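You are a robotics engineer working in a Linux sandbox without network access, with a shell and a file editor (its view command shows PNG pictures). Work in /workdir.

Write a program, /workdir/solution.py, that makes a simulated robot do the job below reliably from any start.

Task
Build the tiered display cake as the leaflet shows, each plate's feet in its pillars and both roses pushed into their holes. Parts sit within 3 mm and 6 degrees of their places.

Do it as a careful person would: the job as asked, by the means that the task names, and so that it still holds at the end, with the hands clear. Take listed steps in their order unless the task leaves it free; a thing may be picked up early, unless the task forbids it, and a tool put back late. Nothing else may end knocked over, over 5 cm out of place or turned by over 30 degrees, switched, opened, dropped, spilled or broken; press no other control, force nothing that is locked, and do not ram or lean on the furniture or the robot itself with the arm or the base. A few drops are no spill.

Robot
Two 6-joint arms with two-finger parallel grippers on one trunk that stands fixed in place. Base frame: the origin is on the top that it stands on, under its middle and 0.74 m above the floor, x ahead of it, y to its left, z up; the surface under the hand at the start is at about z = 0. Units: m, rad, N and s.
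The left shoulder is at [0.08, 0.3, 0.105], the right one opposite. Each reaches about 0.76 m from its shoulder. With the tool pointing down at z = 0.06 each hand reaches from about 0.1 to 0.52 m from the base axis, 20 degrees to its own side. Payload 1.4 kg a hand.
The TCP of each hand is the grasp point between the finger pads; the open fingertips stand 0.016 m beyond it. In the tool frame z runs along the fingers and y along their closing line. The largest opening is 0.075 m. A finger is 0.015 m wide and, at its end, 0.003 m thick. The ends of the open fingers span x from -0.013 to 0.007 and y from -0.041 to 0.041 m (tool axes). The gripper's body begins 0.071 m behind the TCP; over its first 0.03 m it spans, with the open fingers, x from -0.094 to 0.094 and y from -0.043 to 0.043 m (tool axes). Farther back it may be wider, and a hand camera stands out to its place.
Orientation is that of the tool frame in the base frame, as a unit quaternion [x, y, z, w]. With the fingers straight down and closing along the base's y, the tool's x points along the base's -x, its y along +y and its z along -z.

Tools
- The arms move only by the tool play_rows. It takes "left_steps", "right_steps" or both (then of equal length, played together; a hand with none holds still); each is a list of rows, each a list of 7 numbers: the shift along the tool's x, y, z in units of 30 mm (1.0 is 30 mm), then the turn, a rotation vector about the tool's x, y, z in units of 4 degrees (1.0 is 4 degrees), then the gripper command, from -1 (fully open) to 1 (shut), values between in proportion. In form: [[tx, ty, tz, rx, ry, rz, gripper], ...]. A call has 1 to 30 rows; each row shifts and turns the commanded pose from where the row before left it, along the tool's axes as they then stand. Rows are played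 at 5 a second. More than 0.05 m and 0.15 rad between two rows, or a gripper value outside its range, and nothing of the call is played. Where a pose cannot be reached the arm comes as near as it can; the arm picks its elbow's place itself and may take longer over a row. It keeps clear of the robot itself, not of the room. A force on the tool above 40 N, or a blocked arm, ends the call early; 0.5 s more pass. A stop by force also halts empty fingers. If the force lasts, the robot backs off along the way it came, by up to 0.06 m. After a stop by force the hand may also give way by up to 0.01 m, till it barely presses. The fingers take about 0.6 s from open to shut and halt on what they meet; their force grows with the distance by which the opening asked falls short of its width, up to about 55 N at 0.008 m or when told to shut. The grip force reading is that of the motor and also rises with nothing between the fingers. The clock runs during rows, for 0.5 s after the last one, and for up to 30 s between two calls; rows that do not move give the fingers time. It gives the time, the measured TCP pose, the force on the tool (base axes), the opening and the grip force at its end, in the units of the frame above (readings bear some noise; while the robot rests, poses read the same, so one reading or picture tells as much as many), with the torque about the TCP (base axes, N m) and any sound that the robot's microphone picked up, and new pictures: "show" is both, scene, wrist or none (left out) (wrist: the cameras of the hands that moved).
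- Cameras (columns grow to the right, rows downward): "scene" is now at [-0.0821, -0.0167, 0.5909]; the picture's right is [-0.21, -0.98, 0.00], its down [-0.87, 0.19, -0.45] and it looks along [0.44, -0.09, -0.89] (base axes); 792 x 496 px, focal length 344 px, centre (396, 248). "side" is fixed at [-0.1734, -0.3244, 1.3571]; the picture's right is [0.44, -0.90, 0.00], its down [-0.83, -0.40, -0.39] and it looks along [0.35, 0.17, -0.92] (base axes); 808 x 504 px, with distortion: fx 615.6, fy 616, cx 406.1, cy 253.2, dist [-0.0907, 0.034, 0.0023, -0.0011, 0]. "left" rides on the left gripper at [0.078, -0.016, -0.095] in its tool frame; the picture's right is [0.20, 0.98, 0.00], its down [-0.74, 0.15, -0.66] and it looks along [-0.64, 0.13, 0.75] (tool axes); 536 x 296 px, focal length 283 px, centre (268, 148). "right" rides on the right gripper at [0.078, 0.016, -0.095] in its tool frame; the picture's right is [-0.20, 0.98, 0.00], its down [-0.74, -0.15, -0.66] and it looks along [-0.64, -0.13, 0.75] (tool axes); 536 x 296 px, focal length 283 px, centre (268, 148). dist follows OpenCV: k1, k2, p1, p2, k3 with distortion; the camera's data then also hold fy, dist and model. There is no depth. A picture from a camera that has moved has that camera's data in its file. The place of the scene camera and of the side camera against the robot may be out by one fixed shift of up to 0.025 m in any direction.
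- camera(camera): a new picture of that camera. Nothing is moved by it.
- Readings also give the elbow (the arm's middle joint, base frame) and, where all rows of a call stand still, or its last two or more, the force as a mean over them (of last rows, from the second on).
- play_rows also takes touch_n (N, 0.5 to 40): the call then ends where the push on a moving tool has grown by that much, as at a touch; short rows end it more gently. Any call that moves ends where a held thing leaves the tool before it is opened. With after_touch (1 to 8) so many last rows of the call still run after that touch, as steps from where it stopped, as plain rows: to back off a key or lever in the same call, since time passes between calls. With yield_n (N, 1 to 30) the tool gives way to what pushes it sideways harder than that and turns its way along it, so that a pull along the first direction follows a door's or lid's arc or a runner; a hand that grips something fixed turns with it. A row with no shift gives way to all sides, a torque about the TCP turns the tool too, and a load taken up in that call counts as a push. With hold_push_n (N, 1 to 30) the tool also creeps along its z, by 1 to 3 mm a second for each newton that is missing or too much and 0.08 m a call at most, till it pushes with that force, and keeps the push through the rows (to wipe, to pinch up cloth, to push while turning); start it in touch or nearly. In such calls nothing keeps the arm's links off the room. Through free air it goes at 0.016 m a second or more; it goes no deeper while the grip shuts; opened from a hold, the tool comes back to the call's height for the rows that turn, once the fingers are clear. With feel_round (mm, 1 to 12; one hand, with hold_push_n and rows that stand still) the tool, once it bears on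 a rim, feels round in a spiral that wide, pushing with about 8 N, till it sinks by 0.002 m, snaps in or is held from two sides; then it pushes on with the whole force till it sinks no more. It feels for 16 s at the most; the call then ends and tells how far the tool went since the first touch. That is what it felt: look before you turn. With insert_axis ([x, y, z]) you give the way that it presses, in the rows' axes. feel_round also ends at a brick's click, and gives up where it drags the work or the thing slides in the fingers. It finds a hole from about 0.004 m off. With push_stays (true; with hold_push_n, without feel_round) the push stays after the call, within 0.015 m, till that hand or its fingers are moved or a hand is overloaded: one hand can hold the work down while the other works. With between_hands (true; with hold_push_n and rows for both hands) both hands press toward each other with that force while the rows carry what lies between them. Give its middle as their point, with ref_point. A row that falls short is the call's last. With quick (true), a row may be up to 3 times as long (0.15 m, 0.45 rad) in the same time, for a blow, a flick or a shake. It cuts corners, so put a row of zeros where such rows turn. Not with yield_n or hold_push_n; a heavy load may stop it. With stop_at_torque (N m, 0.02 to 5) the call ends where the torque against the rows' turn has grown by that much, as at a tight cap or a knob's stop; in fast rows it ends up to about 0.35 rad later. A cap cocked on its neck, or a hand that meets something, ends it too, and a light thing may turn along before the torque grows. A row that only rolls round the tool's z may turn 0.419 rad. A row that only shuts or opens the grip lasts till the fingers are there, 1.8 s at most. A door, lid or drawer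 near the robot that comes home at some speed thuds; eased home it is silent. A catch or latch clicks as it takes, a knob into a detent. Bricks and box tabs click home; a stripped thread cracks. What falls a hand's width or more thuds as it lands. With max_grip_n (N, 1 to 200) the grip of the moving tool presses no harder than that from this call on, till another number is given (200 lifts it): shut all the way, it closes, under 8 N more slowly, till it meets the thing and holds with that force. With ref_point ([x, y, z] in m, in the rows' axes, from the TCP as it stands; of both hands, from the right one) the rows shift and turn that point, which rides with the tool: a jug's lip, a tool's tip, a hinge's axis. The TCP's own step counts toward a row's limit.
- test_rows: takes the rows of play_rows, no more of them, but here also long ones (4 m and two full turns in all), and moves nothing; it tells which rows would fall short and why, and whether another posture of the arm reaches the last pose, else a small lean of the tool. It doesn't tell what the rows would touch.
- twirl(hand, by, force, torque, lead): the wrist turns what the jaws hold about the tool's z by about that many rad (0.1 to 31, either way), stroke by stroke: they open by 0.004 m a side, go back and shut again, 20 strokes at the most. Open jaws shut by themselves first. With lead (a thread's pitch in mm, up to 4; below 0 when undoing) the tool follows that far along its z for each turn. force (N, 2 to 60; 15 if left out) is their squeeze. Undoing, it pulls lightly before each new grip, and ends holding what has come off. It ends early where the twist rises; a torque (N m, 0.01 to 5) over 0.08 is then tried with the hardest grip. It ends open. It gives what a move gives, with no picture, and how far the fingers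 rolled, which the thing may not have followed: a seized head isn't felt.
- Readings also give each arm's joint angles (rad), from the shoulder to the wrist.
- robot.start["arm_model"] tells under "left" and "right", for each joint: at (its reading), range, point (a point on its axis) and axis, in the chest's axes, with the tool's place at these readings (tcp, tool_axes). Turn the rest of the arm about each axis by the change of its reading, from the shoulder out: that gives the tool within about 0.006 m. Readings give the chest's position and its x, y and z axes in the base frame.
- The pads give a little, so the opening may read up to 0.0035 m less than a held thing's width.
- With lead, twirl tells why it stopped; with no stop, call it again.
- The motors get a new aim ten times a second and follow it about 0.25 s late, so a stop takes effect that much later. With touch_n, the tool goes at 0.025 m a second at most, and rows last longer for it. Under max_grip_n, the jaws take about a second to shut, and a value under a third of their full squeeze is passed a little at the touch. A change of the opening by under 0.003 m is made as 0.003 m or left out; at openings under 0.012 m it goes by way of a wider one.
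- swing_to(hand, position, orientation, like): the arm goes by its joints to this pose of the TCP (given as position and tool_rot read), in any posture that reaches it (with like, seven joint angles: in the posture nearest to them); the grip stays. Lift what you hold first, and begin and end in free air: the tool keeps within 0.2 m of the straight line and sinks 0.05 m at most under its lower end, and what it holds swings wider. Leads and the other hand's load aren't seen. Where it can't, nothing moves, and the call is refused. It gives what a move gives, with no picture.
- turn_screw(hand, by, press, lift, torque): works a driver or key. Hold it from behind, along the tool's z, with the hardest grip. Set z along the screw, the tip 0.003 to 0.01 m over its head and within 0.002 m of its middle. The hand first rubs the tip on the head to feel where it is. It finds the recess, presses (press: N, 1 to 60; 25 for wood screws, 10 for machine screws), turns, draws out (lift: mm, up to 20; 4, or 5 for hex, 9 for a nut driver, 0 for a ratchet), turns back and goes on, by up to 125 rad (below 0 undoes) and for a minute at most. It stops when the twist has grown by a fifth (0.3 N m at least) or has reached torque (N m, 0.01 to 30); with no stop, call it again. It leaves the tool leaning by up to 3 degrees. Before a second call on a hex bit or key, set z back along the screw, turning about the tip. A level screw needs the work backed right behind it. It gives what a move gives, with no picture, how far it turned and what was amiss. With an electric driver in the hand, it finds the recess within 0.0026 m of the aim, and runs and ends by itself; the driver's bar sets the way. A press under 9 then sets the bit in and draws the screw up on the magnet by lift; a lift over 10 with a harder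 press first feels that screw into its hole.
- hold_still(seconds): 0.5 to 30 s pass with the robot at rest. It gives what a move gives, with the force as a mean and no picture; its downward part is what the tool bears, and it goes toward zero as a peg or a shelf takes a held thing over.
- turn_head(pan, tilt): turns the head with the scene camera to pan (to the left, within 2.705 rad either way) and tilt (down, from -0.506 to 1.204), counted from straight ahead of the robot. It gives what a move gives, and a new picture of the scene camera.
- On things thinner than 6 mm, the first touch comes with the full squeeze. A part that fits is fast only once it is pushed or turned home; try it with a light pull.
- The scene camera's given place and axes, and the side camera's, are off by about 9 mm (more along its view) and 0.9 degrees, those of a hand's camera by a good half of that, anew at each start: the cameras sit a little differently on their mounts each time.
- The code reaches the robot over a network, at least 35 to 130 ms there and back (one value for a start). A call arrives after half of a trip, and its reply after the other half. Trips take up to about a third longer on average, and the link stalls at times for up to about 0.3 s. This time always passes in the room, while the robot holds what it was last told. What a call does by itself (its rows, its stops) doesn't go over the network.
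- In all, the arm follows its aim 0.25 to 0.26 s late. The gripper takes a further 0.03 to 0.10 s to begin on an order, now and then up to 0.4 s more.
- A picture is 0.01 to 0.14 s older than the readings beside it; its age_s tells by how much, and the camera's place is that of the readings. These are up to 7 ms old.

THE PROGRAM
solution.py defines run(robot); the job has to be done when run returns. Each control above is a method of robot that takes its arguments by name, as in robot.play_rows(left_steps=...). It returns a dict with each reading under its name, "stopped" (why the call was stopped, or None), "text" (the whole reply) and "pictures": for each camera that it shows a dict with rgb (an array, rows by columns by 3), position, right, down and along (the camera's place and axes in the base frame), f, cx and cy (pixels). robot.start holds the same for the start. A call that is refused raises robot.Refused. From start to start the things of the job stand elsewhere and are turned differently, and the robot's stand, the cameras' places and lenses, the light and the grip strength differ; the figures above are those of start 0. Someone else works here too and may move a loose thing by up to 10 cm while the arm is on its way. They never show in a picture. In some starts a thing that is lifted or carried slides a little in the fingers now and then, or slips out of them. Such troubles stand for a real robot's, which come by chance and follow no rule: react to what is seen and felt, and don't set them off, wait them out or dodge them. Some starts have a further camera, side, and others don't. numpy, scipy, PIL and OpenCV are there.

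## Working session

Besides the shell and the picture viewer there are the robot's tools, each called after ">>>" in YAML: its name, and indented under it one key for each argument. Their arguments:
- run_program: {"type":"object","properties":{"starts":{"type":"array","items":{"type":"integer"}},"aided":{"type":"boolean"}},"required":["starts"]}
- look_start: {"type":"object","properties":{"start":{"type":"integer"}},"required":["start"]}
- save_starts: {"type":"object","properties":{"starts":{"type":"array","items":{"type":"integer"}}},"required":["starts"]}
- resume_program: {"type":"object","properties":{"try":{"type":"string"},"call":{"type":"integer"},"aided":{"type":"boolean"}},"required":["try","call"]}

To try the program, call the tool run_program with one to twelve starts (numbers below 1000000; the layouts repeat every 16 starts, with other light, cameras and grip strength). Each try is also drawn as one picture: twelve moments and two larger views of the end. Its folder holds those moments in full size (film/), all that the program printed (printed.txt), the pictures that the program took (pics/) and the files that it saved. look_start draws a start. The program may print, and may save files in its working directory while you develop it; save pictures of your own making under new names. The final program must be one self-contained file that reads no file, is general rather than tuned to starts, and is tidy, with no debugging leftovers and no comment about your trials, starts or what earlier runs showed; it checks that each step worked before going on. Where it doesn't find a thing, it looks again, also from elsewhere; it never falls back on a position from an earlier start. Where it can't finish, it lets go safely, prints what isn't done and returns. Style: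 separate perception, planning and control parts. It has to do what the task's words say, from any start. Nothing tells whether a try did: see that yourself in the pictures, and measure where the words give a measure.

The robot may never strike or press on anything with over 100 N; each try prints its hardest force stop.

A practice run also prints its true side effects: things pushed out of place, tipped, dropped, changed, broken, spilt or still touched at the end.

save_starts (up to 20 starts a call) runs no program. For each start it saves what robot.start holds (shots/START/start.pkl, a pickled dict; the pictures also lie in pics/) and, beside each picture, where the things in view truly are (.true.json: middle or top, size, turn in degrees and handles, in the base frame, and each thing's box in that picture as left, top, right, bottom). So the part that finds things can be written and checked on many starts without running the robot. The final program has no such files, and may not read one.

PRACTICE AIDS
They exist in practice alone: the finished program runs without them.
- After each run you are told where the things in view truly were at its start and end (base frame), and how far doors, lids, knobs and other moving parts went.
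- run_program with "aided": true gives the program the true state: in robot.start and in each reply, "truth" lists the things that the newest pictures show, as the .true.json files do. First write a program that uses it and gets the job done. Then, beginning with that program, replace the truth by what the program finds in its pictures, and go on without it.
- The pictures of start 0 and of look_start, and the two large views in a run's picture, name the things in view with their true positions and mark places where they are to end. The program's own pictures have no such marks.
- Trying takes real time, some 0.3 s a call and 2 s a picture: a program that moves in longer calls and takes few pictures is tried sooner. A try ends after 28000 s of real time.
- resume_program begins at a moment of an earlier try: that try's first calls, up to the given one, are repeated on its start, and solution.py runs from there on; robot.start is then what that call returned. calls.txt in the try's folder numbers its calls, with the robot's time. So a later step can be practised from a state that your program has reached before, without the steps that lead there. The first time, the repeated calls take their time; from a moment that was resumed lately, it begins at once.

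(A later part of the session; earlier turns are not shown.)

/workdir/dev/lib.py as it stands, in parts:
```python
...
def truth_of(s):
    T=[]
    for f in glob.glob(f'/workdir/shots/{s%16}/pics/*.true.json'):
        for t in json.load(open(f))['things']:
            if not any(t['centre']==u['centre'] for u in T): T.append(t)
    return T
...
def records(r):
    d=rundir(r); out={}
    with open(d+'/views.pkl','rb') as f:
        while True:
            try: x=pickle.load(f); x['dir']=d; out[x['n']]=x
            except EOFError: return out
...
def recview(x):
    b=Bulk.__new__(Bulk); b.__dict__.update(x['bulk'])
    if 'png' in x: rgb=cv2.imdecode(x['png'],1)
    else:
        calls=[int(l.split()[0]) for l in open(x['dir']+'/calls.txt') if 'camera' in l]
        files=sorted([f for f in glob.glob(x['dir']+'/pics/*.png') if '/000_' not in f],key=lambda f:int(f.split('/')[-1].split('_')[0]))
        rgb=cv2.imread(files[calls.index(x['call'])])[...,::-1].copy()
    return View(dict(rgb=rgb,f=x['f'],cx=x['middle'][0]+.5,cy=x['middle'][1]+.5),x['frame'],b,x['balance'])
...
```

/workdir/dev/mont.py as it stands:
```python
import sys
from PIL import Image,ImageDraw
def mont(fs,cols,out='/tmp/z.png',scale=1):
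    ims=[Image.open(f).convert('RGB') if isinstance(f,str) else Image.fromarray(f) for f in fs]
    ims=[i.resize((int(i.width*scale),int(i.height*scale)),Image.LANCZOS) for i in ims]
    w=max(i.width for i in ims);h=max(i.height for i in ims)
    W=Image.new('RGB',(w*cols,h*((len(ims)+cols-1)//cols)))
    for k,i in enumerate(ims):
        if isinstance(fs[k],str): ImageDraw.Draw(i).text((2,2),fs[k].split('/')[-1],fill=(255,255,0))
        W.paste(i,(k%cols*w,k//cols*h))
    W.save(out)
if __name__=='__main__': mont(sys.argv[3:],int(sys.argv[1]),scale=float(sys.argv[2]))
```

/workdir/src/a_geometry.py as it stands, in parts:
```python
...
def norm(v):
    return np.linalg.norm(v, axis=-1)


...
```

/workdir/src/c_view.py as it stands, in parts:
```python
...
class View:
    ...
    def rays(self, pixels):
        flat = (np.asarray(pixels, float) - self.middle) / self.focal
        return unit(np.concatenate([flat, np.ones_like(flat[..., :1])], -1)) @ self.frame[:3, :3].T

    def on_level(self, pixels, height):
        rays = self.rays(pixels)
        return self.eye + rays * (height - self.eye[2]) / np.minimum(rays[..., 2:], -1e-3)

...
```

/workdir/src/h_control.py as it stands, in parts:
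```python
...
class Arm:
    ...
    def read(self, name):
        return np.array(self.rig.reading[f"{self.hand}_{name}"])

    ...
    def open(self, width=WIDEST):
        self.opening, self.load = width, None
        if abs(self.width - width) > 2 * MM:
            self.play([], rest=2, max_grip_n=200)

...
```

```bash
cd /workdir && cat dev/build.py dev/ed.py dev/dbg.py dev/lib.py dev/show.py dev/plantest.py dev/x5.py dev/x2.py
```

```text
import glob,sys,re
src=''.join(open(f).read() for f in sorted(glob.glob('/workdir/src/*.py')))
if sys.argv[1:]==['final']:
    src=''.join(l for l in src.splitlines(True) if not l.rstrip().endswith('#D'))
else:
    src+=open('/workdir/dev/dbg.py').read()+''.join(open(f).read() if f.endswith('.py') else '\nSTATE=%r\n'%__import__('base64').b64encode(open(f,'rb').read()) for f in sys.argv[1:])+'''
_run=run
def run(robot):
    t=time.process_time()
    try: _run(Counted(robot))
    except Exception: note(traceback.format_exc()); print(traceback.format_exc()[-600:])
    note('cpu',time.process_time()-t)
'''
compile(src,'solution.py','exec'); open('/workdir/solution.py','w').write(src); print(len(src.splitlines()),'lines')
def sub(p,*pairs):
    p='/workdir/'+p; s=open(p).read()
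    for a,b in pairs:
        assert s.count(a)==1,(p,a,s.count(a)); s=s.replace(a,b)
    open(p,'w').write(s)
def span(p,a,b,new):
    p='/workdir/'+p; s=open(p).read(); i=s.index(a); j=s.index(b,i+1) if b else len(s); open(p,'w').write(s[:i]+new+s[j:])

import pickle, time, traceback, os, re
np.set_printoptions(precision=4, suppress=True, linewidth=220)
_N = [0]; RIG = []; TRUTH = []
def _fmt(a):
    if isinstance(a, (float, np.floating)): return '%.4g' % a
    if isinstance(a, Thing): return '<%s %s tilt %.1f az %.0f s %.2f>' % (a.name, a.centre, np.degrees(np.arccos(np.clip(a.axis[2], -1, 1))), np.degrees(np.arctan2(a.axis[1], a.axis[0])), a.score)
    if isinstance(a, list): return '[' + ' '.join(map(_fmt, a)) + ']'
    return str(a)
SHAPES = lambda: {k: v for k, v in globals().items() if isinstance(v, Shape)} | {'S0': STANDS[MIDDLE], 'S1': STANDS[TOP]}
def _pack(t): return (next((k for k, v in SHAPES().items() if v is t.shape), None), t.frame, t.name, t.score)
def note(*a, view=None, things=(), others=()):
    tag = ''
    for v in ([] if view is None else view if isinstance(view, list) else [view]):
        _N[0] += 1; tag += ' #%d' % _N[0]
        with open('views.pkl', 'ab') as f:
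            pickle.dump(dict(n=_N[0], png=cv2.imencode('.png', v.rgb)[1], q=v.q, widths=v.widths, tag=str(a[0]), call=v.call, cam=v.cam, frame=v.frame, f=v.focal, middle=v.middle, balance=v.balance, bulk=v.bulk.__dict__, truth=v.truth, things=[_pack(t) for t in things if t], others=[_pack(t) for t in others]), f)
    with open('log.txt', 'a') as f: print('c%d' % RIG[0].calls, *map(_fmt, a), tag, file=f)
class Counted:
    def __init__(s, robot): s.r = robot; s.calls = 0; s.start = robot.start; s.Refused = robot.Refused; s.truth = robot.start.get('truth'); RIG[:] = [s]
    def __getattr__(s, n):
        def call(**k):
            s.calls += 1; o = getattr(s.r, n)(**k); s.last = o
            if n == 'camera': s.truth = o.get('truth')
            extra = [l for l in o['text'].split('\n') if re.search(r'sound|click|thud|short|keeps clear|crack', l) and 'pillar' not in l]
            if o.get('stopped') or extra: note('!!', n, o.get('stopped'), extra)
            return o
        return call
_look = Rig.look
def look(self, arm=None):
    v = _look(self, arm); v.call = RIG[0].calls; v.cam = arm.hand if arm else 'scene'; v.truth = RIG[0].truth; v.q = [a.q for a in self.arms]; v.widths = [a.width for a in self.arms]; return v
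Rig.look = look
def true_near(p):
    T = RIG[0].truth or []
    t = min(T, key=lambda t: norm(p - np.array(t['centre'])), default=None)
    return t and 'TRUE %s %s tilt %s yaw %s' % (t['name'], t['centre'], t['tilt'], t['yaw'])
_play = Arm.play
def play(self, corners, *a, **k):
    try: _play(self, corners, *a, **k)
    finally:
        with open('trace.txt', 'a') as f: print('c%d' % RIG[0].calls, self.hand, traceback.extract_stack(limit=2)[0].name, (self.tool[:3, 3] * 1e3).round(1), 'lead', (gap(self.tool, self.model.tool(self.aim)) * ([1e3] * 3 + [57.3] * 3)).round(1), 'q', np.degrees(self.q).round(0), np.degrees(self.aim - self.q).round(1), 'F', self.read('wrist_force'), 'w', self.width, file=f)
Arm.play = play
class _P(pickle.Pickler):
    def persistent_id(s, o):
        if isinstance(o, Shape): return next((k for k, v in SHAPES().items() if v is o), None)
        if isinstance(o, np.ndarray) and o.shape == (296, 536, 3): return '*pic'
        if isinstance(o, Counted): return '*robot'
        if isinstance(o, View): return '*none' if not any(o is t[0] for t in s.tips.values()) else None
        if isinstance(o, type) and globals().get(o.__name__) is o: return o.__name__
class _U(pickle.Unpickler):
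    def persistent_load(s, k): return RIG[0] if k == '*robot' else np.zeros((296, 536, 3), 'uint8') if k == '*pic' else None if k == '*none' else SHAPES().get(k) or globals()[k]
def checkpoint(bench, *more):
    for v, _, _ in bench.calibration.tips.values():
        for k in ('colour', 'hue', 'contrast', 'likeness', 'rgb', 'truth'): v.__dict__.pop(k, None)
    with open('state_%04d.pkl' % RIG[0].calls, 'wb') as f: p = _P(f); p.tips = bench.calibration.tips; p.dump((RIG[0].calls, bench, *more))
    note('checkpoint', *more)
def restore():
    if 'STATE' not in globals(): return None
    import io, base64
    RIG[0].calls, bench, *more = _U(io.BytesIO(base64.b64decode(STATE))).load(); bench.rig.take(RIG[0].start)
    return bench
import glob,pickle,sys,time,json
sys.path.insert(0,'/workdir/dev')
for _f in sorted(glob.glob('/workdir/src/*.py')): exec(compile(open(_f).read(),_f,'exec'))
np.set_printoptions(precision=3,suppress=True,linewidth=200)
from mont import mont
def draw(view,things,s=2,others=(),mask=False,crop=None):
    im=cv2.resize(view.rgb,None,fx=s,fy=s,interpolation=cv2.INTER_CUBIC)
    if mask:
        v,u=np.mgrid[0:view.size[1]:2,0:view.size[0]:2]; h=view.bulk.hides(view.eye,view.eye+view.rays(np.c_[u.ravel(),v.ravel()])*2).reshape(u.shape)
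        for c in cv2.findContours(h.astype('uint8'),cv2.RETR_LIST,cv2.CHAIN_APPROX_SIMPLE)[0]: cv2.polylines(im,[c*2*s],True,(255,0,255))
    for t in things:
        o=Outline(t,view,[x for x in list(things)+list(others) if x is not t])
        if not len(o.points): continue
        m,p=o.measure(2)
        for px,q in zip(o.pixels,p*np.exp(-.5*m*m)): cv2.circle(im,tuple(np.rint(((px+.5)*s-.5)*16).astype(int)),12,(0,0,255) if q>.3 else (255,0,0),-1,cv2.LINE_AA,4)
        cv2.putText(im,f'{t.name} {t.score:.2f}',tuple((view.project(t.centre)*s+[10,10]).astype(int)),0,.45,(0,255,255))
    if crop:
        c=(view.project(things[0].centre)*s); im=cv2.getRectSubPix(im,(crop*s,crop*s),tuple(map(float,np.rint(c)+.5)))
    return im
def picframe(p): return pose(Rotation.from_matrix(np.c_[p['right'],p['down'],p['along']]).as_matrix(),p['position'])
ARMS={h:ArmModel(h) for h in HANDS}
def logview(l,C=None):
    o=l['last']; v=View(l['pic'],picframe(l['pic']),None)
    A={h:ArmModel(h) for h in HANDS}
    if C is not None:
        A[l['cam']].base=C@inverse(v.frame)@A[l['cam']].base; v.frame=C
    v.bulk=Bulk([(A[h],A[h].joints(o[h+'_joint angles']),o[h+'_width']) for h in HANDS]); return v
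def bundle(pairs,fixed={},pose_sig=(.01,.1),others=lambda t,v:()):
    """pairs: (thing, view). Solves dr,dz per circle. fixed: {(r,z):(fix_r,fix_z)}"""
    keys={};blocks=[]
    for t,v in pairs:
        o=Outline(t,v,others(t,v)); 
        if len(o.points)<12: continue
        m,p=o.measure(3); P=apply(inverse(t.frame),o.points); sh=t.shape
        d=np.abs(norm(P[:,None,:2]-sh.origins[:,:2])-sh.start)+np.abs(P[:,None,2]-sh.origins[:,2]); c=d.argmin(1); ok=d.min(1)<1e-6
        loc=(o.points-v.eye)@v.frame[:3,:3]; sl=v.focal*np.c_[o.normals,-(o.normals*loc[:,:2]).sum(1)/loc[:,2]]/loc[:,2:]@v.frame[:3,:3].T
        A=np.c_[sl,np.cross(o.points-t.frame[:3,3],sl)]; B=np.zeros((len(A),80)); sl=sl@t.frame[:3,:3]
        for i in np.where(ok)[0]:
            og=sh.origins[c[i]]; k=(round(sh.start[c[i]]*1e3,1),round(og[2]*1e3,1)); j=keys.setdefault(k,len(keys))
            B[i,2+2*j]=sl[i]@unit((P[i]-og)*[1,1,0])*MM; B[i,3+2*j]=sl[i,2]*MM; B[i,int(og[2]<0)]=sl[i]@(np.sign(og)*[1,1,0])*MM
        blocks.append((A[ok],B[ok],m[ok],p[ok]))
    left=[b[2] for b in blocks]
    for sc in (2,1,.7,.7):
        H=np.eye(80)*.05; g=np.zeros(80)
        for k,f in fixed.items():
            for a in (0,1):
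                if f[a] and k in keys: H[2+2*keys[k]+a,2+2*keys[k]+a]=1e9
        S=[]
        for (A,B,m,p),l in zip(blocks,left):
            w=p/(1+(l/sc)**2); Ai=np.linalg.inv(A.T@(w[:,None]*A)+np.diag(np.repeat(1/np.array(pose_sig)**2,3))); AB=A.T@(w[:,None]*B)
            H+=B.T@(w[:,None]*B)-AB.T@Ai@AB; g+=B.T@(w*m)-AB.T@Ai@A.T@(w*m); S.append((w,Ai))
        x=np.linalg.solve(H,g); left=[m-B@x-A@Ai@A.T@(w*(m-B@x)) for (A,B,m,p),(w,Ai) in zip(blocks,S)]
    sd=np.sqrt(np.diag(np.linalg.inv(H))); Ball=np.concatenate([b[1] for b in blocks]); l=np.concatenate(left); p=np.concatenate([b[3] for b in blocks])
    print('views',len(blocks),'holes %+.2f±%.2f feet %+.2f±%.2f'%(x[0],sd[0],x[1],sd[1]))
    for k,j in sorted(keys.items(),key=lambda a:a[0][::-1]):
        s=Ball[:,2+2*j]!=0; print('  (%5.1f,%5.1f) -> r %.2f±%.2f z %.2f±%.2f  n %d plain %.2f med %.2f'%(*k,k[0]+x[2+2*j],sd[2+2*j],k[1]+x[3+2*j],sd[3+2*j],s.sum(),p[s].mean(),np.median(abs(l[s]))))
def truth_of(s):
    T=[]
    for f in glob.glob(f'/workdir/shots/{s%16}/pics/*.true.json'):
        for t in json.load(open(f))['things']:
            if not any(t['centre']==u['centre'] for u in T): T.append(t)
    return T
SH={k:v for k,v in list(globals().items()) if isinstance(v,Shape)}|{'S0':STANDS[MIDDLE],'S1':STANDS[TOP]}
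def note(*a,**k): pass
def true_near(p): return ''
def rundir(r): return sorted(glob.glob(f'/workdir/runs/*{r}'))[-1]
def records(r):
    d=rundir(r); out={}
    with open(d+'/views.pkl','rb') as f:
        while True:
            try: x=pickle.load(f); x['dir']=d; out[x['n']]=x
            except EOFError: return out
def unpack(L): return [Thing(SH[k],f,n,s) for k,f,n,s in L if k]
def recview(x):
    b=Bulk.__new__(Bulk); b.__dict__.update(x['bulk'])
    if 'png' in x: rgb=cv2.imdecode(x['png'],1)
    else:
        calls=[int(l.split()[0]) for l in open(x['dir']+'/calls.txt') if 'camera' in l]
        files=sorted([f for f in glob.glob(x['dir']+'/pics/*.png') if '/000_' not in f],key=lambda f:int(f.split('/')[-1].split('_')[0]))
        rgb=cv2.imread(files[calls.index(x['call'])])[...,::-1].copy()
    return View(dict(rgb=rgb,f=x['f'],cx=x['middle'][0]+.5,cy=x['middle'][1]+.5),x['frame'],b,x['balance'])
def layout(s):
    T=truth_of(s); th={}; loose=[]
    for t in T:
        c=np.array(t['centre']); n=t['name']
        if 'tier' in n:
            sh={'b':BOTTOM,'m':MIDDLE,'t':TOP}[n[0]]; th[sh]=Thing(sh,shift([c[0],c[1],0 if sh is BOTTOM else STAND_HEIGHT]),n)
            if sh in STANDS: th[STANDS[sh]]=Thing(STANDS[sh],th[sh].frame)
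        elif n=='leaflet':
            f=pose(turn(2,(t['yaw']+90)*DEG)@turn(1,LEAFLET_LEAN),c); th[LEAFLET]=Thing(LEAFLET,f@shift(-LEAFLET.middle))
        elif 'pillar' in n or 'rose' in n:
            sh=ROSE if 'rose' in n else TALL if 'tall' in n else SHORT; ti=t['tilt']*DEG
            loose.append(Thing(sh,axis_frame(ring(np.sin(ti),np.cos(ti),(t['yaw']-90)*DEG),c)@shift(-sh.middle),n.replace('sugar ','')))
    th[RACK]=Thing(RACK,shift(th[BOTTOM].frame[:3,3]+[0,.285,0]))
    return th,loose
exec(open('/workdir/dev/lib.py').read())
a=[x for x in sys.argv[2:] if '=' not in x]; o=dict(x.split('=') for x in sys.argv[2:] if '=' in x)
R=records(sys.argv[1]); ims=[]
for n in a:
    for k in ([int(n)] if n.isdigit() else [k for k in R if R[k]['tag']==n]):
        x=R[k]; im=draw(recview(x),[] if 'raw' in o else unpack(x['things']),int(o.get('s',2)),unpack(x['others']),'mask' in o,int(o.get('crop',0))); cv2.putText(im,f"{k} {x['tag']} {x['cam']}",(3,14),0,.5,(255,255,0)); ims.append(im)
mont(ims,int(o.get('cols',2)),scale=float(o.get('z',1)))
exec(open('/workdir/dev/lib.py').read())
def lean(T): return np.degrees(np.arccos(-T[2,2]))
for s in map(int,sys.argv[2:]):
    th,loose=layout(s); things=list(th.values())+loose; B=th[BOTTOM].frame; M=B@shift(UP*(BOTTOM.top+TALL.top)); T=M@shift(UP*(MIDDLE.top+SHORT.top))
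    steps=[('pink rose',B@shift(BOTTOM.holes[4]))]+[('tall pillar',B@shift(BOTTOM.holes[i])) for i in (3,0,2,1)]+[('middle cake tier',M)]+[('short pillar',M@shift(MIDDLE.holes[i])) for i in (3,0,2,1)]+[('top cake tier',T),('red rose',T@shift(TOP.holes[0]))]
    print('layout',s,B[1,3])
    for name,seat in steps:
        part=next((p for p in things if p.name==name),None)
        if not part: print('  missing',name); continue
        things.remove(part); t=time.process_time()
        if sys.argv[1] in name+'*':
            sf=lambda hand,width,load=None,ignored=(): Space(ARMS[hand],things,None,width,load)
            D=Delivery(part.shape,seat,sf); m=D.picking(part); out='  %-12s %s '%(name[:12],part.centre[:2]); f=part.frame
            if m: out+='pick %s %.1f lean %.0f'%(m.hand,m.cost,lean(m.tool))+(' az %.0f b %.0f'%(np.degrees(np.arctan2(m.tool[1,2],m.tool[0,2])),np.degrees(np.arctan2(*(inverse(m.tool)@f)[[0,2],3])))if D.is_tier else '')
            for k in range(4):
                if not m: out+=' FAIL'; break
                load=Thing(part.shape,inverse(m.tool)@f); m=D.onward(m.hand,load)
                if m and m.offer is None: out+=' | seat %s %.1f lean %.0f'%(m.hand,m.cost,lean(m.tool)); break
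                if m: f=m.offer@load.frame; out+=' | over %.1f at %s'%(m.cost,f[:3,3].round(2))+(' b %.0f'%np.degrees(np.arctan2(*(inverse(m.tool)@f)[[0,2],3]))if D.is_tier else '')
            print(out,'%.1fs'%(time.process_time()-t))
        things.append(Thing(part.shape,seat))

def setup(robot):
    rig=Rig(robot); b=Bench(rig)
    for arm in rig.arms: arm.anchor()
    b.overview()
    for arm in rig.arms: b.park(arm)
    b.calibrate(); b.park(rig.right)
    v=b.overview(); b.take_stock(v,1.0)
    b.floor=0
    return rig,b
def run(robot):
    b=restore()
    if not b: b=setup(robot)[1]; checkpoint(b)
    rig=b.rig
    sf=lambda hand,width,load=None,ignored=(): b.space(rig.arm(hand),ignored,True,width=width,load=load,floor=0)
    for shape in (MIDDLE,TOP):
        part=b.tiers[shape]; seat=b.tiers[BOTTOM].frame@shift(UP*(.114 if shape is MIDDLE else .202))
        D=Delivery(shape,seat,sf); m=D.picking(part); arm=rig.arm(m.hand); obs=rig.other(arm); note(m.hand,m.cost,m.tool)
        b.park(obs); arm.open(m.opening); b.go(arm,arm.model.solve(shift(UP*.012)@m.before())); arm.reach(m.before())
        v=rig.look(arm); p=fit(part,[v],near(part.frame,.003,.01),b.besides(part),(24,16,10,6,3)); note('hover',p,gap(part.frame,p.frame),view=v,things=[p],others=b.besides(part))
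        m.tool=p.frame@inverse(part.frame)@m.tool
        arm.reach(m.before()); f0=arm.feel(); m0=arm.read('moment'); arm.load=Thing(SHORT,shift([0,0,-.03])); v=b.watch(obs,m.tool[:3,3],(.15,.2,.25),(10,20,30,45),dislike=lambda d:4*d[:,2]); arm.load=None; note('obs',view=v,things=[p])
        for k in (.7,.4,.2,0): arm.glide(m.before(k),rest=1); note('obs',k,gap(arm.tool,m.before(k)),view=rig.look(obs),things=[p]); note('own',true_near(p.centre),view=rig.look(arm),things=[p])
        note('at',gap(arm.tool,m.tool),arm.feel()-f0)
        w=arm.grip(200); note('grip',w,arm.read('grasp_force'),gap(arm.tool,m.tool))
        del b.tiers[shape]; arm.load=p.moved(inverse(arm.tool))
        for h in (0,.01,.02,.03,.05,.1):
            arm.glide(shift(UP*h)@m.tool,.004,rest=1); f=arm.feel()-f0
            v=rig.look(arm); t=fit(arm.held,[v],near(arm.held.frame,.004,.1),b.things,(30,20,12,8,5,3)); note('lifted',h,f,arm.read('moment')-m0,arm.held,t,true_near(t.centre),arm.width,view=v,things=[t])
            arm.load=t.moved(inverse(arm.tool))
        try:
          for el in ((0,),(-12,),(25,)):
            v=b.watch(obs,arm.held.frame[:3,3],(.17,.2,.24,.3),el); t=fit(arm.held,[v],near(arm.held.frame,.004,.05),b.things); note('seen',t,true_near(t.centre),view=v,things=[t])
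        except Setback as e: note(e)
        b.park(obs)
        arm.reach(shift(UP*.012)@p.frame@inverse(arm.load.frame)); arm.glide(p.frame@inverse(arm.load.frame),.003); arm.reach(m.tool); arm.open(m.opening); arm.glide(m.before()); b.tiers[shape]=part
        v=rig.look(arm); note('back',true_near(part.centre),view=v,things=[p]); b.park(arm)

def setup(robot):
    rig=Rig(robot); b=Bench(rig)
    for arm in rig.arms: arm.anchor()
    b.overview()
    for arm in rig.arms: b.park(arm)
    b.calibrate()
    b.find_tiers(); b.park(rig.right)
    v=b.overview(); b.take_stock(v,1.0)
    b.floor=0
    return rig,b
def run(robot):
    rig,b=setup(robot); arm,obs=rig.left,rig.right
    for name,spot,hole in (('tall pillar',[.398,.38,.03],1),('red rose',[.175,.161,.02],4)):
        v=b.watch(arm,np.array(spot),(.2,.23),(60,75,85),dislike=lambda d:-2*d[:,2],ignored=b.loose)
        part=min(b.take_stock(v,.34),key=lambda p:norm(p.centre-spot)); note(part,true_near(part.centre))
        v2=b.watch(arm,part.centre,(.16,.2),(30,40),ignored=[part])
        p2=explain_patch([v,v2],v.project(part.centre),[part.shape],b.besides(part),0.); note('two',p2,view=[v,v2],things=[p2])
        b.loose[b.loose.index(part)]=part=p2
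        seat=b.tiers[BOTTOM].frame@shift(BOTTOM.holes[hole]); t=time.process_time()
        pros={}
        for h in holds_for(part.shape):
            m=h.on_top and abs(h.lean)<1.1 and plan_seating(b.space(arm,alone=True,width=h.diameter+.008),seat,Thing(part.shape,inverse(h.tools(0.))))
            pros[h]=m.cost if m else np.inf
        note([(round(h.lean/DEG),round(float(c),1)) for h,c in pros.items() if c<99])
        m=plan_picking(lambda w:b.space(arm,[part],alone=True,width=w),part,pros); note(m.cost,m.hold,time.process_time()-t)
        arm.open(m.opening); b.go(arm,arm.model.solve(m.before())); arm.settle(m.before(),1e-3)
        v3=rig.look(arm); p3=fit(part,[v3,v,v2],resting_belief(part),b.besides(part)); note('hover',p3,view=v3,things=[p3])
        m.tool=shift(p3.at(UP*m.hold.height)-part.at(UP*m.hold.height))@m.tool
        arm.reach(m.before(.45)); arm.reach(m.tool); note('at',gap(arm.tool,m.tool))
        w=arm.grip(30); note('grip',w,arm.read('grasp_force'))
        b.loose.remove(part); arm.load=p3.moved(inverse(arm.tool)); arm.glide(m.before(),rest=1)
        v=rig.look(arm); h=fit(arm.held,[v],near(arm.held.frame,.003,.1)); note('lifted',arm.held,h,true_near(h.centre),arm.width,view=v,things=[h])
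        s=plan_seating(b.space(arm,alone=True,width=m.hold.diameter+.008,load=None),seat,arm.load)
        b.go(arm,arm.model.solve(s.before())); arm.settle(s.before())
        y=arm.tool[:3,1]
        vo=b.watch(obs,arm.held.at(UP*-.006),(.15,.18,.22),(15,25,35),dislike=lambda d:-abs(d@y))
        v=rig.look(arm)
        for x in(v,vo): c=fit(b.tiers[BOTTOM],[x],near(b.tiers[BOTTOM].frame,.002,.005),b.seated+[arm.held]); note('cake',c.score,gap(b.tiers[BOTTOM].frame,c.frame))
        for vs in([v],[vo],[v,vo]):
            h=fit(arm.held,vs,near(arm.held.frame,.003,.1),b.things); note('held',h,h.at(UP*h.shape.bottom),true_near(h.centre),view=vs if len(vs)>1 else None,things=[h])
        arm.load=h.moved(inverse(arm.tool)); s=plan_seating(b.space(arm,width=m.hold.diameter+.008,load=None),seat,arm.load)
        tip=arm.load.at(UP*h.shape.bottom)
        arm.reach(s.before(.45),point=tip); f0=arm.feel(); m0=arm.read('moment'); lead=arm.aim-arm.q; F=0; last=1
        for k in range(26):
            z=arm.held.frame[2,3]-seat[2,3]
            if last-z<.0005: F+=2 if F<6 else 4
            if F>27: break
            last=z; q=arm.model.solve(shift(UP*(z-.0015))@s.tool)
            arm.play([q+lead+yielding(arm.model,q,seat[:3,3],-F*UP)],rest=3)
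            note('push',F,(arm.held.frame[:3,3]-seat[:3,3])*1e3,gap(s.tool,arm.tool)[3:]/DEG,arm.read('mean force')-f0,arm.read('moment')-m0,arm.width)
        v=rig.look(obs); note('pushed',true_near(arm.held.centre),view=v,things=[arm.held])
        q=arm.q
        for F in (0,-2,-4):
            arm.play([q+yielding(arm.model,q,seat[:3,3],-F*UP)],rest=3); note('pull',F,(arm.held.frame[:3,3]-seat[:3,3])*1e3,arm.read('mean force')-f0)
        arm.play([q+yielding(arm.model,q,seat[:3,3],-4*UP)],rest=1); arm.play([q],rest=1)
        b.seated.append(replace(arm.load,frame=seat)); arm.open(m.hold.diameter+.01); arm.glide(s.before())
        v=rig.look(obs); note('done',true_near(seat[:3,3]+UP*.02),view=v,things=[b.seated[-1]])
        b.park(obs)
```

View /workdir/start0/pics/000_scene.png

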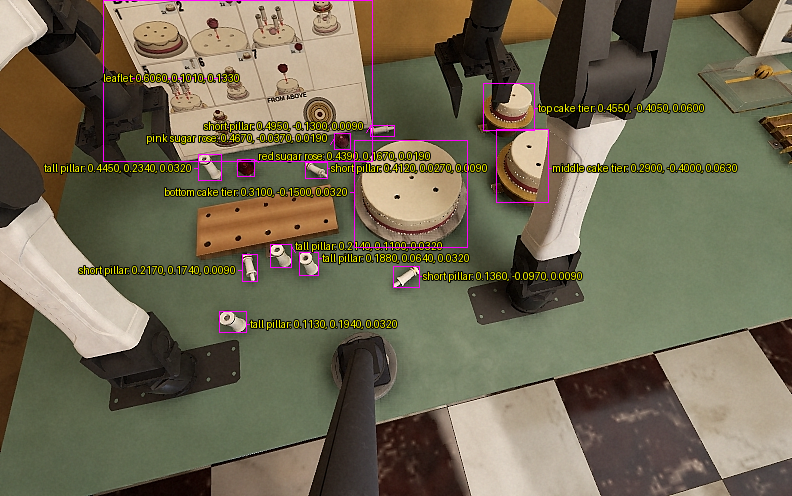

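```bash
cd /workdir && cut -c1-260 runs/016_start10/log.txt | head -60; ls runs/016_start10; python3 dev/show.py 016_start10 2 3 9 10 14 16 s=2 cols=2 z=0.8
```

```text
c66 left 5.616 [[ 0.9933 -0.0061 -0.1158  0.2185]
 [-0.116  -0.052  -0.9919 -0.2938]
 [ 0.      0.9986 -0.0523  0.044 ]
 [ 0.      0.      0.      1.    ]] 
c76 hover <middle tier [ 0.2928 -0.3025  0.0613] tilt 0.6 az 89 s 0.35> [ 0.0008 -0.0003 -0.0011 -0.0099  0.0001 -0.0247]  #1
c84 obs  #2
c86 obs 0.7 [ 0.0038 -0.0008  0.0045 -0.0126 -0.0075  0.0047]  #3
c87 own TRUE middle cake tier [0.29, -0.3, 0.063] tilt 0 yaw -90.0  #4
c89 obs 0.4 [-0.0008  0.0002 -0.0023  0.0002 -0.0006 -0.0023]  #5
c90 own TRUE middle cake tier [0.29, -0.3, 0.063] tilt 0 yaw -90.0  #6
c92 obs 0.2 [ 0.0001 -0.0003 -0.0001 -0.     -0.0001 -0.0023]  #7
c93 own TRUE middle cake tier [0.29, -0.3, 0.063] tilt 0 yaw -90.0  #8
c95 obs 0 [ 0.0035  0.0014 -0.0018  0.0067  0.001   0.0106]  #9
c96 own TRUE middle cake tier [0.29, -0.3, 0.063] tilt 0 yaw -90.0  #10
c97 at [ 0.0035  0.0014 -0.0018  0.0067  0.001   0.0106] [-1.41  1.7   0.96] 
c98 grip 0.0034 50.7 [ 0.004   0.0014 -0.0017  0.0067  0.001   0.0134] 
c101 lifted 0 [-1.2   0.84  1.04] [-0.03  0.11 -0.06] <middle tier [ 0.2933 -0.3022  0.0613] tilt 0.7 az 102 s 0.35> <middle tier [ 0.2874 -0.3052  0.0656] tilt 4.1 az -169 s 0.33> TRUE middle cake tier [0.29, -0.301, 0.064] tilt 2 yaw -90.0 0.0034  #11
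c104 lifted 0.01 [-0.77 -1.87 -0.2 ] [-0.03  0.09 -0.04] <middle tier [ 0.288  -0.3049  0.0665] tilt 4.2 az -156 s 0.33> <middle tier [ 0.2842 -0.3073  0.0675] tilt 4.3 az -141 s 0.38> TRUE middle cake tier [0.29, -0.3, 0.065] tilt 3 yaw -90.0 0.0034  #12
c107 lifted 0.02 [-0.65 -1.72 -2.41] [-0.07  0.03 -0.06] <middle tier [ 0.2874 -0.3046  0.0697] tilt 5.1 az -117 s 0.38> <middle tier [ 0.2838 -0.3064  0.0713] tilt 5.9 az -126 s 0.39> TRUE middle cake tier [0.293, -0.297, 0.066] tilt 5 yaw -89.0 0.0034  #13
c110 lifted 0.03 [-0.64 -1.64 -3.69] [ 0.01  0.17 -0.06] <middle tier [ 0.2856 -0.305   0.075 ] tilt 6.2 az -115 s 0.39> <middle tier [ 0.2838 -0.306   0.075 ] tilt 6.6 az -116 s 0.34> TRUE middle cake tier [0.294, -0.296, 0.069] tilt 6 yaw -89.0 0.0034  #14
c113 lifted 0.05 [ 0.12 -0.43 -3.3 ] [-0.02  0.17 -0.01] <middle tier [ 0.2908 -0.3039  0.1203] tilt 5.0 az -149 s 0.34> <middle tier [ 0.3047 -0.2975  0.1142] tilt 2.5 az -64 s 0.48> TRUE middle cake tier [0.304, -0.294, 0.113] tilt 3 yaw -88.0 0.0034  #15
c116 lifted 0.1 [ 0.16  0.24 -3.69] [0.13 0.26 0.  ] <middle tier [ 0.3026 -0.2969  0.14  ] tilt 5.8 az -72 s 0.48> <middle tier [ 0.3034 -0.2963  0.1385] tilt 6.1 az -64 s 0.52> TRUE middle cake tier [0.302, -0.293, 0.137] tilt 7 yaw -88.0 0.0034  #16
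c116 the right camera cannot get a sight of the place 
c118 !! play_rows stopped in row 11 (left hand): the arm was blocked (forearm on something outside); the commanded pose is now the measured one [] 
c119 Traceback (most recent call last):
  File "solution.py", line 1584, in run
    try: _run(Counted(robot))
         ~~~~^^^^^^^^^^^^^^^^
  File "solution.py", line 1576, in run
    arm.reach(shift(UP*.012)@p.frame@inverse(arm.load.frame)); arm.glide(p.frame@inverse(arm.load.frame),.003); arm.reach(m.tool); arm.open(m.opening); arm.glide(m.before()); b.tiers[shape]=part
    ~~~~~~~~~^^^^^^^^^^^^^^^^^^^^^^^^^^^^^^^^^^^^^^^^^^^^^^^^
  File "solution.py", line 1290, in reach
    self.glide(goal, pace)
    ~~~~~~~~~~^^^^^^^^^^^^
  File "solution.py", line 1277, in glide
    self.play(q + self.aim - self.q, 1.2 * pace, **options)
    ~~~~~~~~~^^^^^^^^^^^^^^^^^^^^^^^^^^^^^^^^^^^^^^^^^^^^^^
  File "solution.py", line 1518, in play
    try: _play(self, corners, *a, **k)
         ~~~~~^^^^^^^^^^^^^^^^^^^^^^^^
  File "solution.py", line 1256, in play
    raise Setback(f"the {self.hand} arm was stopped: {stopped}")
<run_path>.Setback: the left arm was stopped: stopped in row 11 (left hand): the arm was blocked (forearm on something outside); the commanded pose is now the measured one
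 
c119 cpu 4.271 
calls.txt
film
film.png
log.txt
pics
printed.txt
solution.py
trace.txt
views.pkl
```

View /tmp/z.png

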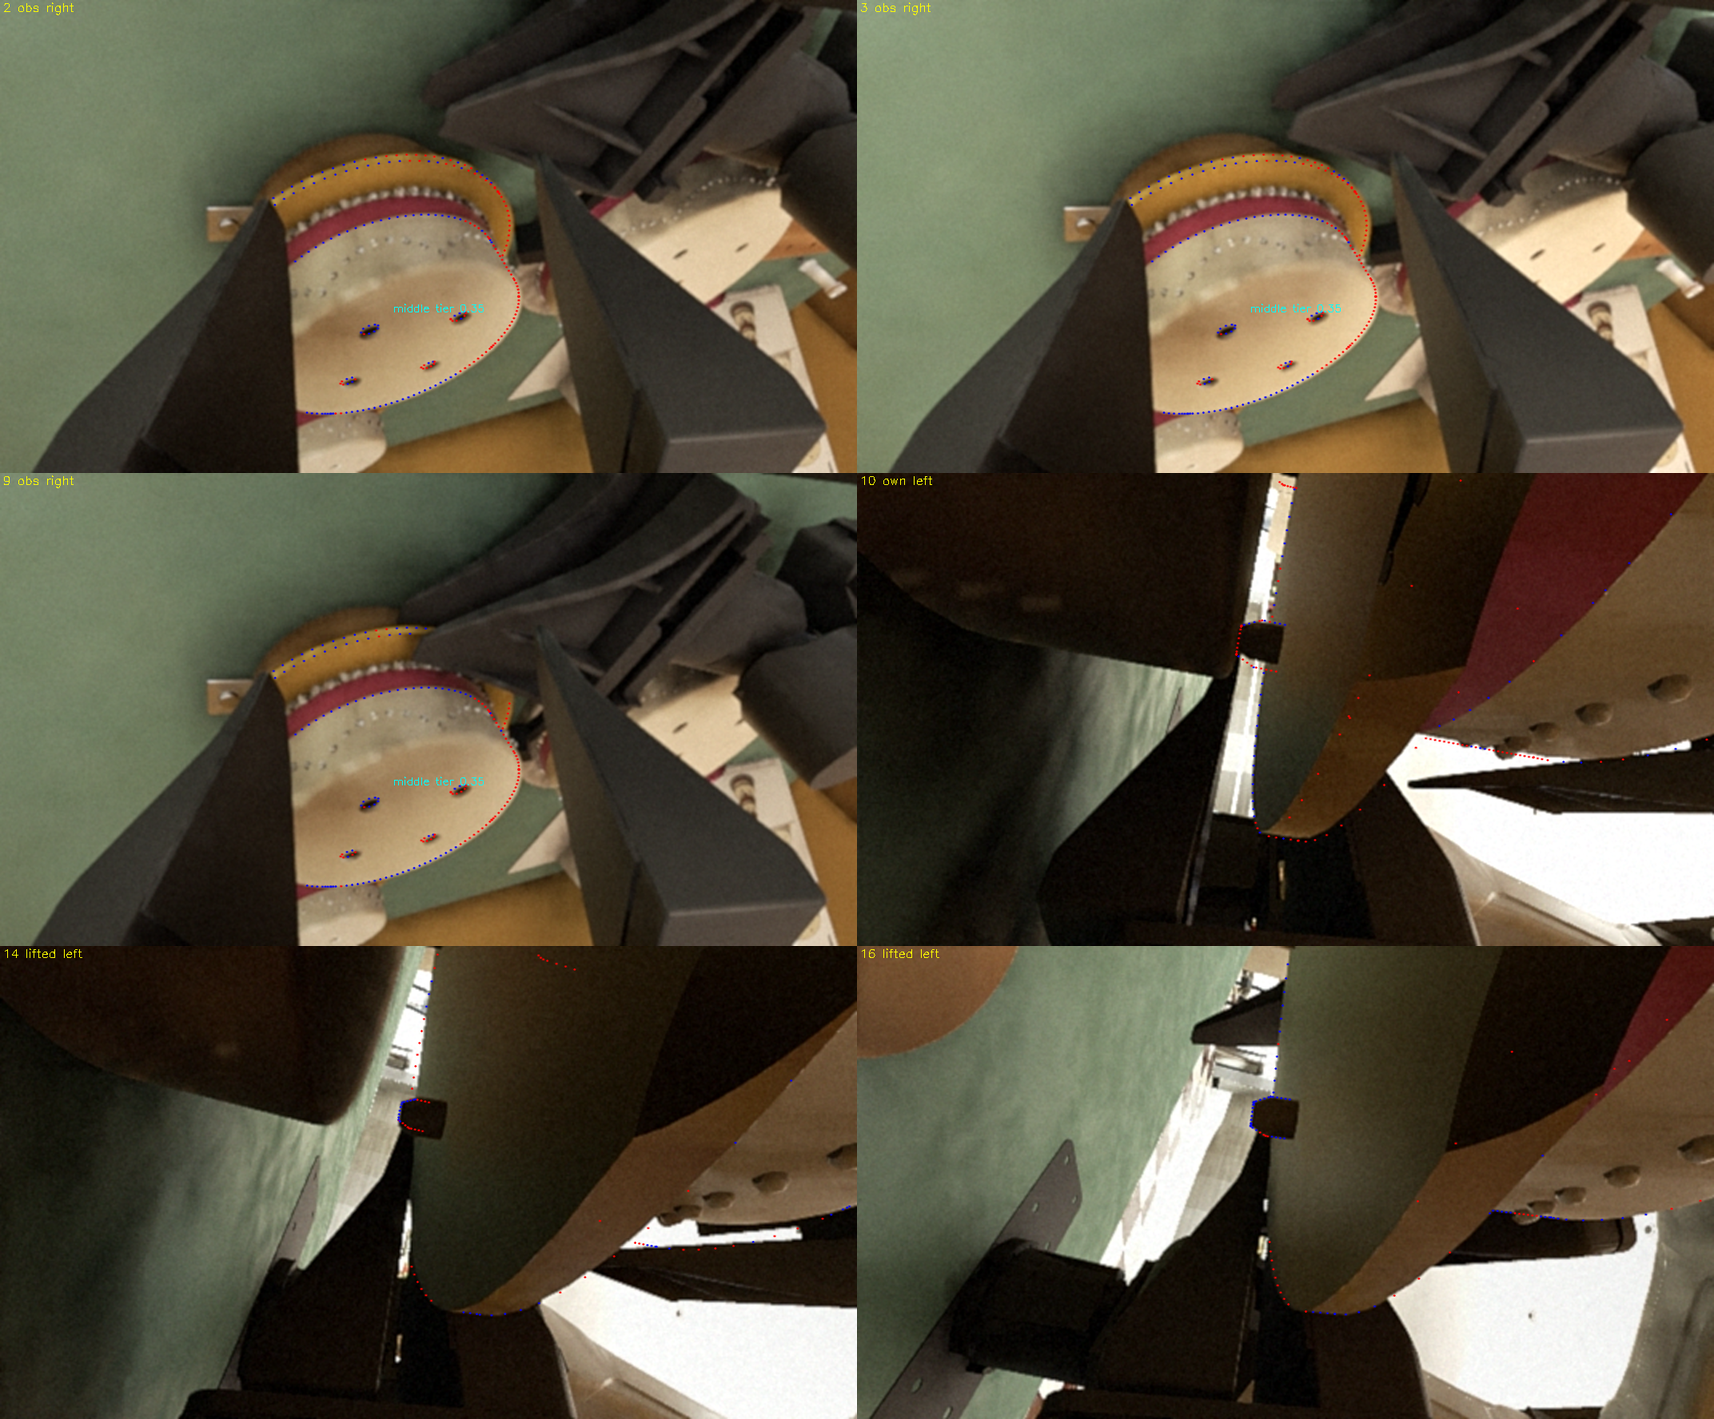

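```bash
cd /workdir && cut -c1-250 runs/015_start10/trace.txt | sed 's/  */ /g' | awk 'NR%2==0' | sed 's/lead.*\] q/q/; s/ F .*//' | head -20; cat > /tmp/a.py <<'E'
exec(open('/workdir/dev/lib.py').read())
R=records('016_start10'); c=np.array([.29,-.3,0])
def ray_r(v,px):
    d=v.rays(px); o=v.eye-c; t=-(o[:2]@d[:2])/(d[:2]@d[:2]); p=o+t*d; return norm(p[:2]),p[2]
v=recview(R[10]); print(v.eye-c, norm((v.eye-c)[:2]))
for px in ([(1100-857)/1.6,(652-473)/1.6],[(1215-857)/1.6,(677-473)/1.6]): print(ray_r(v,px))
v=recview(R[2]); 
for px in ([370/1.6,134/1.6],[300/1.6,155/1.6],[208/1.6,208/1.6],[208/1.6,238/1.6]): p=v.on_level(px,0)-c; print(p,norm(p))
E
python3 /tmp/a.py; grep -h "stand" shots/10/pics/*.true.json | head -3; python3 - <<'E'
exec(open('/workdir/dev/lib.py').read())
for t in truth_of(10): print({k:v for k,v in t.items() if k in('name','centre','size','tilt','yaw')})
E
```

```text
c5 right travel [ 248.7 -379. 265.5] q [-27. -35. 103. 69. 7. -7.] [-0.2 -0.1 -0.5 -0.4 0.2 -0.1]
c8 left travel [313.8 41.3 238. ] q [ -20. 3. 96. 68. -49. -107.] [-0.2 -0.3 -0.4 -0.4 -0.2 -0.4]
c12 left travel [231.2 50. 153.6] q [-56. 2. 95. 67. -1. 15.] [ 0.1 -0.7 -0.3 -0.5 -0.1 0.2]
c16 left travel [256.5 11.3 187.4] q [-75. -6. 110. 54. 30. 107.] [-0.4 -0.1 -0.4 -0.1 0.5 -0.1]
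c20 left travel [149.2 79.9 157.6] q [-76. -22. 117. 59. 19. -20.] [-0.2 -0.6 -0.1 -0.6 0.1 -0.4]
c25 left travel [238.2 113. 188.8] q [-69. -51. 147. 31. 23. 109.] [-0.2 -0.2 -0.1 -0.4 0.3 0.5]
c28 right travel [ 220.6 -155.6 195.1] q [ 11. -20. 113. 72. 39. 12.] [ 0.3 -0.3 -0.2 -0.4 0.4 0.4]
c32 right travel [326.9 -51.2 196.9] q [25. 10. 86. 78. 26. 95.] [ 0.1 -0.1 -0.9 0.1 0.1 -0. ]
c36 right travel [ 220.1 -135.9 200.1] q [ 49. -14. 98. 78. -3. -3.] [-0.2 -0.4 -0.4 0. 0.2 -0.3]
c40 right travel [ 286.4 -187.5 194.1] q [ 37. -43. 130. 53. -1. -103.] [-0.3 -0.4 -0.2 -0.7 0.3 0.1]
c45 right travel [180.9 -60.5 195.7] q [ 62. -37. 125. 52. -12. 93.] [-0.2 0. -0.1 -0.1 0.3 0.6]
c49 right travel [ 341.7 -300.2 237.6] q [-26. -19. 107. 73. 29. 106.] [-0.3 -0.1 -0.5 -0.1 0.2 0.6]
c53 right travel [ 238.2 -241.8 165.9] q [ 20. -36. 121. 76. -17. 88.] [ 0.3 -0.2 -0.4 -0.3 -0.3 0.1]
c58 right travel [ 393.9 -312.6 174.4] q [ 19. -18. 128. 36. -31. -102.] [-0.4 0.1 -0.9 -0.1 -0.2 0.1]
c63 right travel [ 445.9 -349.6 183.7] q [-30. 17. 90. 74. 45. 103.] [-0.2 -0.7 -0.1 -0.2 0.1 0.4]
c67 left open [240.5 375.4 269.5] q [ 27. -36. 103. 68. -7. 7.] [-0.1 0.4 -0.7 0.2 0. -0.1]
c70 left glide [ 191.1 -290.7 42. ] q [-74. 51. 110. -68. -22. 90.] [-0.3 -0. -0.4 -1.5 0.4 0.3]
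c72 left settle [ 188.3 -290.8 41.8] q [-75. 52. 110. -69. -22. 90.] [ 0.3 -1.1 -0.4 -0.1 -0.3 0. ]
c74 left settle [ 191.1 -290.7 45.7] q [-74. 51. 110. -69. -22. 90.] [ 0.3 -0.3 -0.5 -0.8 0.2 -0.2]
c77 left glide [ 191.3 -289.8 42. ] q [-74. 52. 110. -70. -24. 90.] [ 0.3 -0.4 -0.3 -0.2 -0.3 0.4]
[0.015 0.089 0.035] 0.09022225120816176
(np.float64(0.05376124004610355), np.float64(0.012976904140732489))
(np.float64(0.05445105186533327), np.float64(0.03086601602498917))
[-0.057 -0.006  0.   ] 0.057237033786766964
[-0.043 -0.039  0.   ] 0.0579434816464201
[-0.009 -0.08   0.   ] 0.08059669867698713
[ 0.012 -0.081 -0.   ] 0.08151154498937493
{'name': 'middle cake tier', 'centre': [0.29, -0.3, 0.063], 'size': [0.156, 0.156, 0.055], 'yaw': -90.0, 'tilt': 0}
{'name': 'top cake tier', 'centre': [0.455, -0.305, 0.06], 'size': [0.11, 0.11, 0.049], 'yaw': -90.0, 'tilt': 0}
{'name': 'tall pillar', 'centre': [0.103, 0.061, 0.032], 'size': [0.022, 0.022, 0.063], 'yaw': -42.0, 'tilt': 0}
{'name': 'short pillar', 'centre': [0.154, 0.433, 0.009], 'size': [0.018, 0.018, 0.053], 'yaw': 15.0, 'tilt': 91}
{'name': 'tall pillar', 'centre': [0.408, 0.108, 0.011], 'size': [0.022, 0.022, 0.063], 'yaw': -92.0, 'tilt': 91}
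{'name': 'short pillar', 'centre': [0.203, 0.266, 0.009], 'size': [0.018, 0.018, 0.053], 'yaw': 4.0, 'tilt': 91}
{'name': 'tall pillar', 'centre': [0.247, 0.08, 0.011], 'size': [0.022, 0.022, 0.063], 'yaw': 126.0, 'tilt': 91}
{'name': 'short pillar', 'centre': [0.231, 0.144, 0.009], 'size': [0.018, 0.018, 0.053], 'yaw': -39.0, 'tilt': 91}
{'name': 'tall pillar', 'centre': [0.398, 0.38, 0.032], 'size': [0.022, 0.022, 0.063], 'yaw': -130.0, 'tilt': 0}
{'name': 'short pillar', 'centre': [0.316, 0.41, 0.009], 'size': [0.018, 0.018, 0.053], 'yaw': -170.0, 'tilt': 91}
{'name': 'pink sugar rose', 'centre': [0.42, 0.166, 0.019], 'size': [0.035, 0.035, 0.037], 'yaw': 85.0, 'tilt': 0}
{'name': 'red sugar rose', 'centre': [0.175, 0.161, 0.019], 'size': [0.035, 0.035, 0.037], 'yaw': 126.0, 'tilt': 0}
{'name': 'leaflet', 'centre': [0.561, 0.204, 0.133], 'size': [0.42, 0.193, 0.265], 'yaw': -89.0, 'tilt': 0}
{'name': 'bottom cake tier', 'centre': [0.31, -0.05, 0.032], 'size': [0.23, 0.23, 0.064], 'yaw': -90.0, 'tilt': 0}
```

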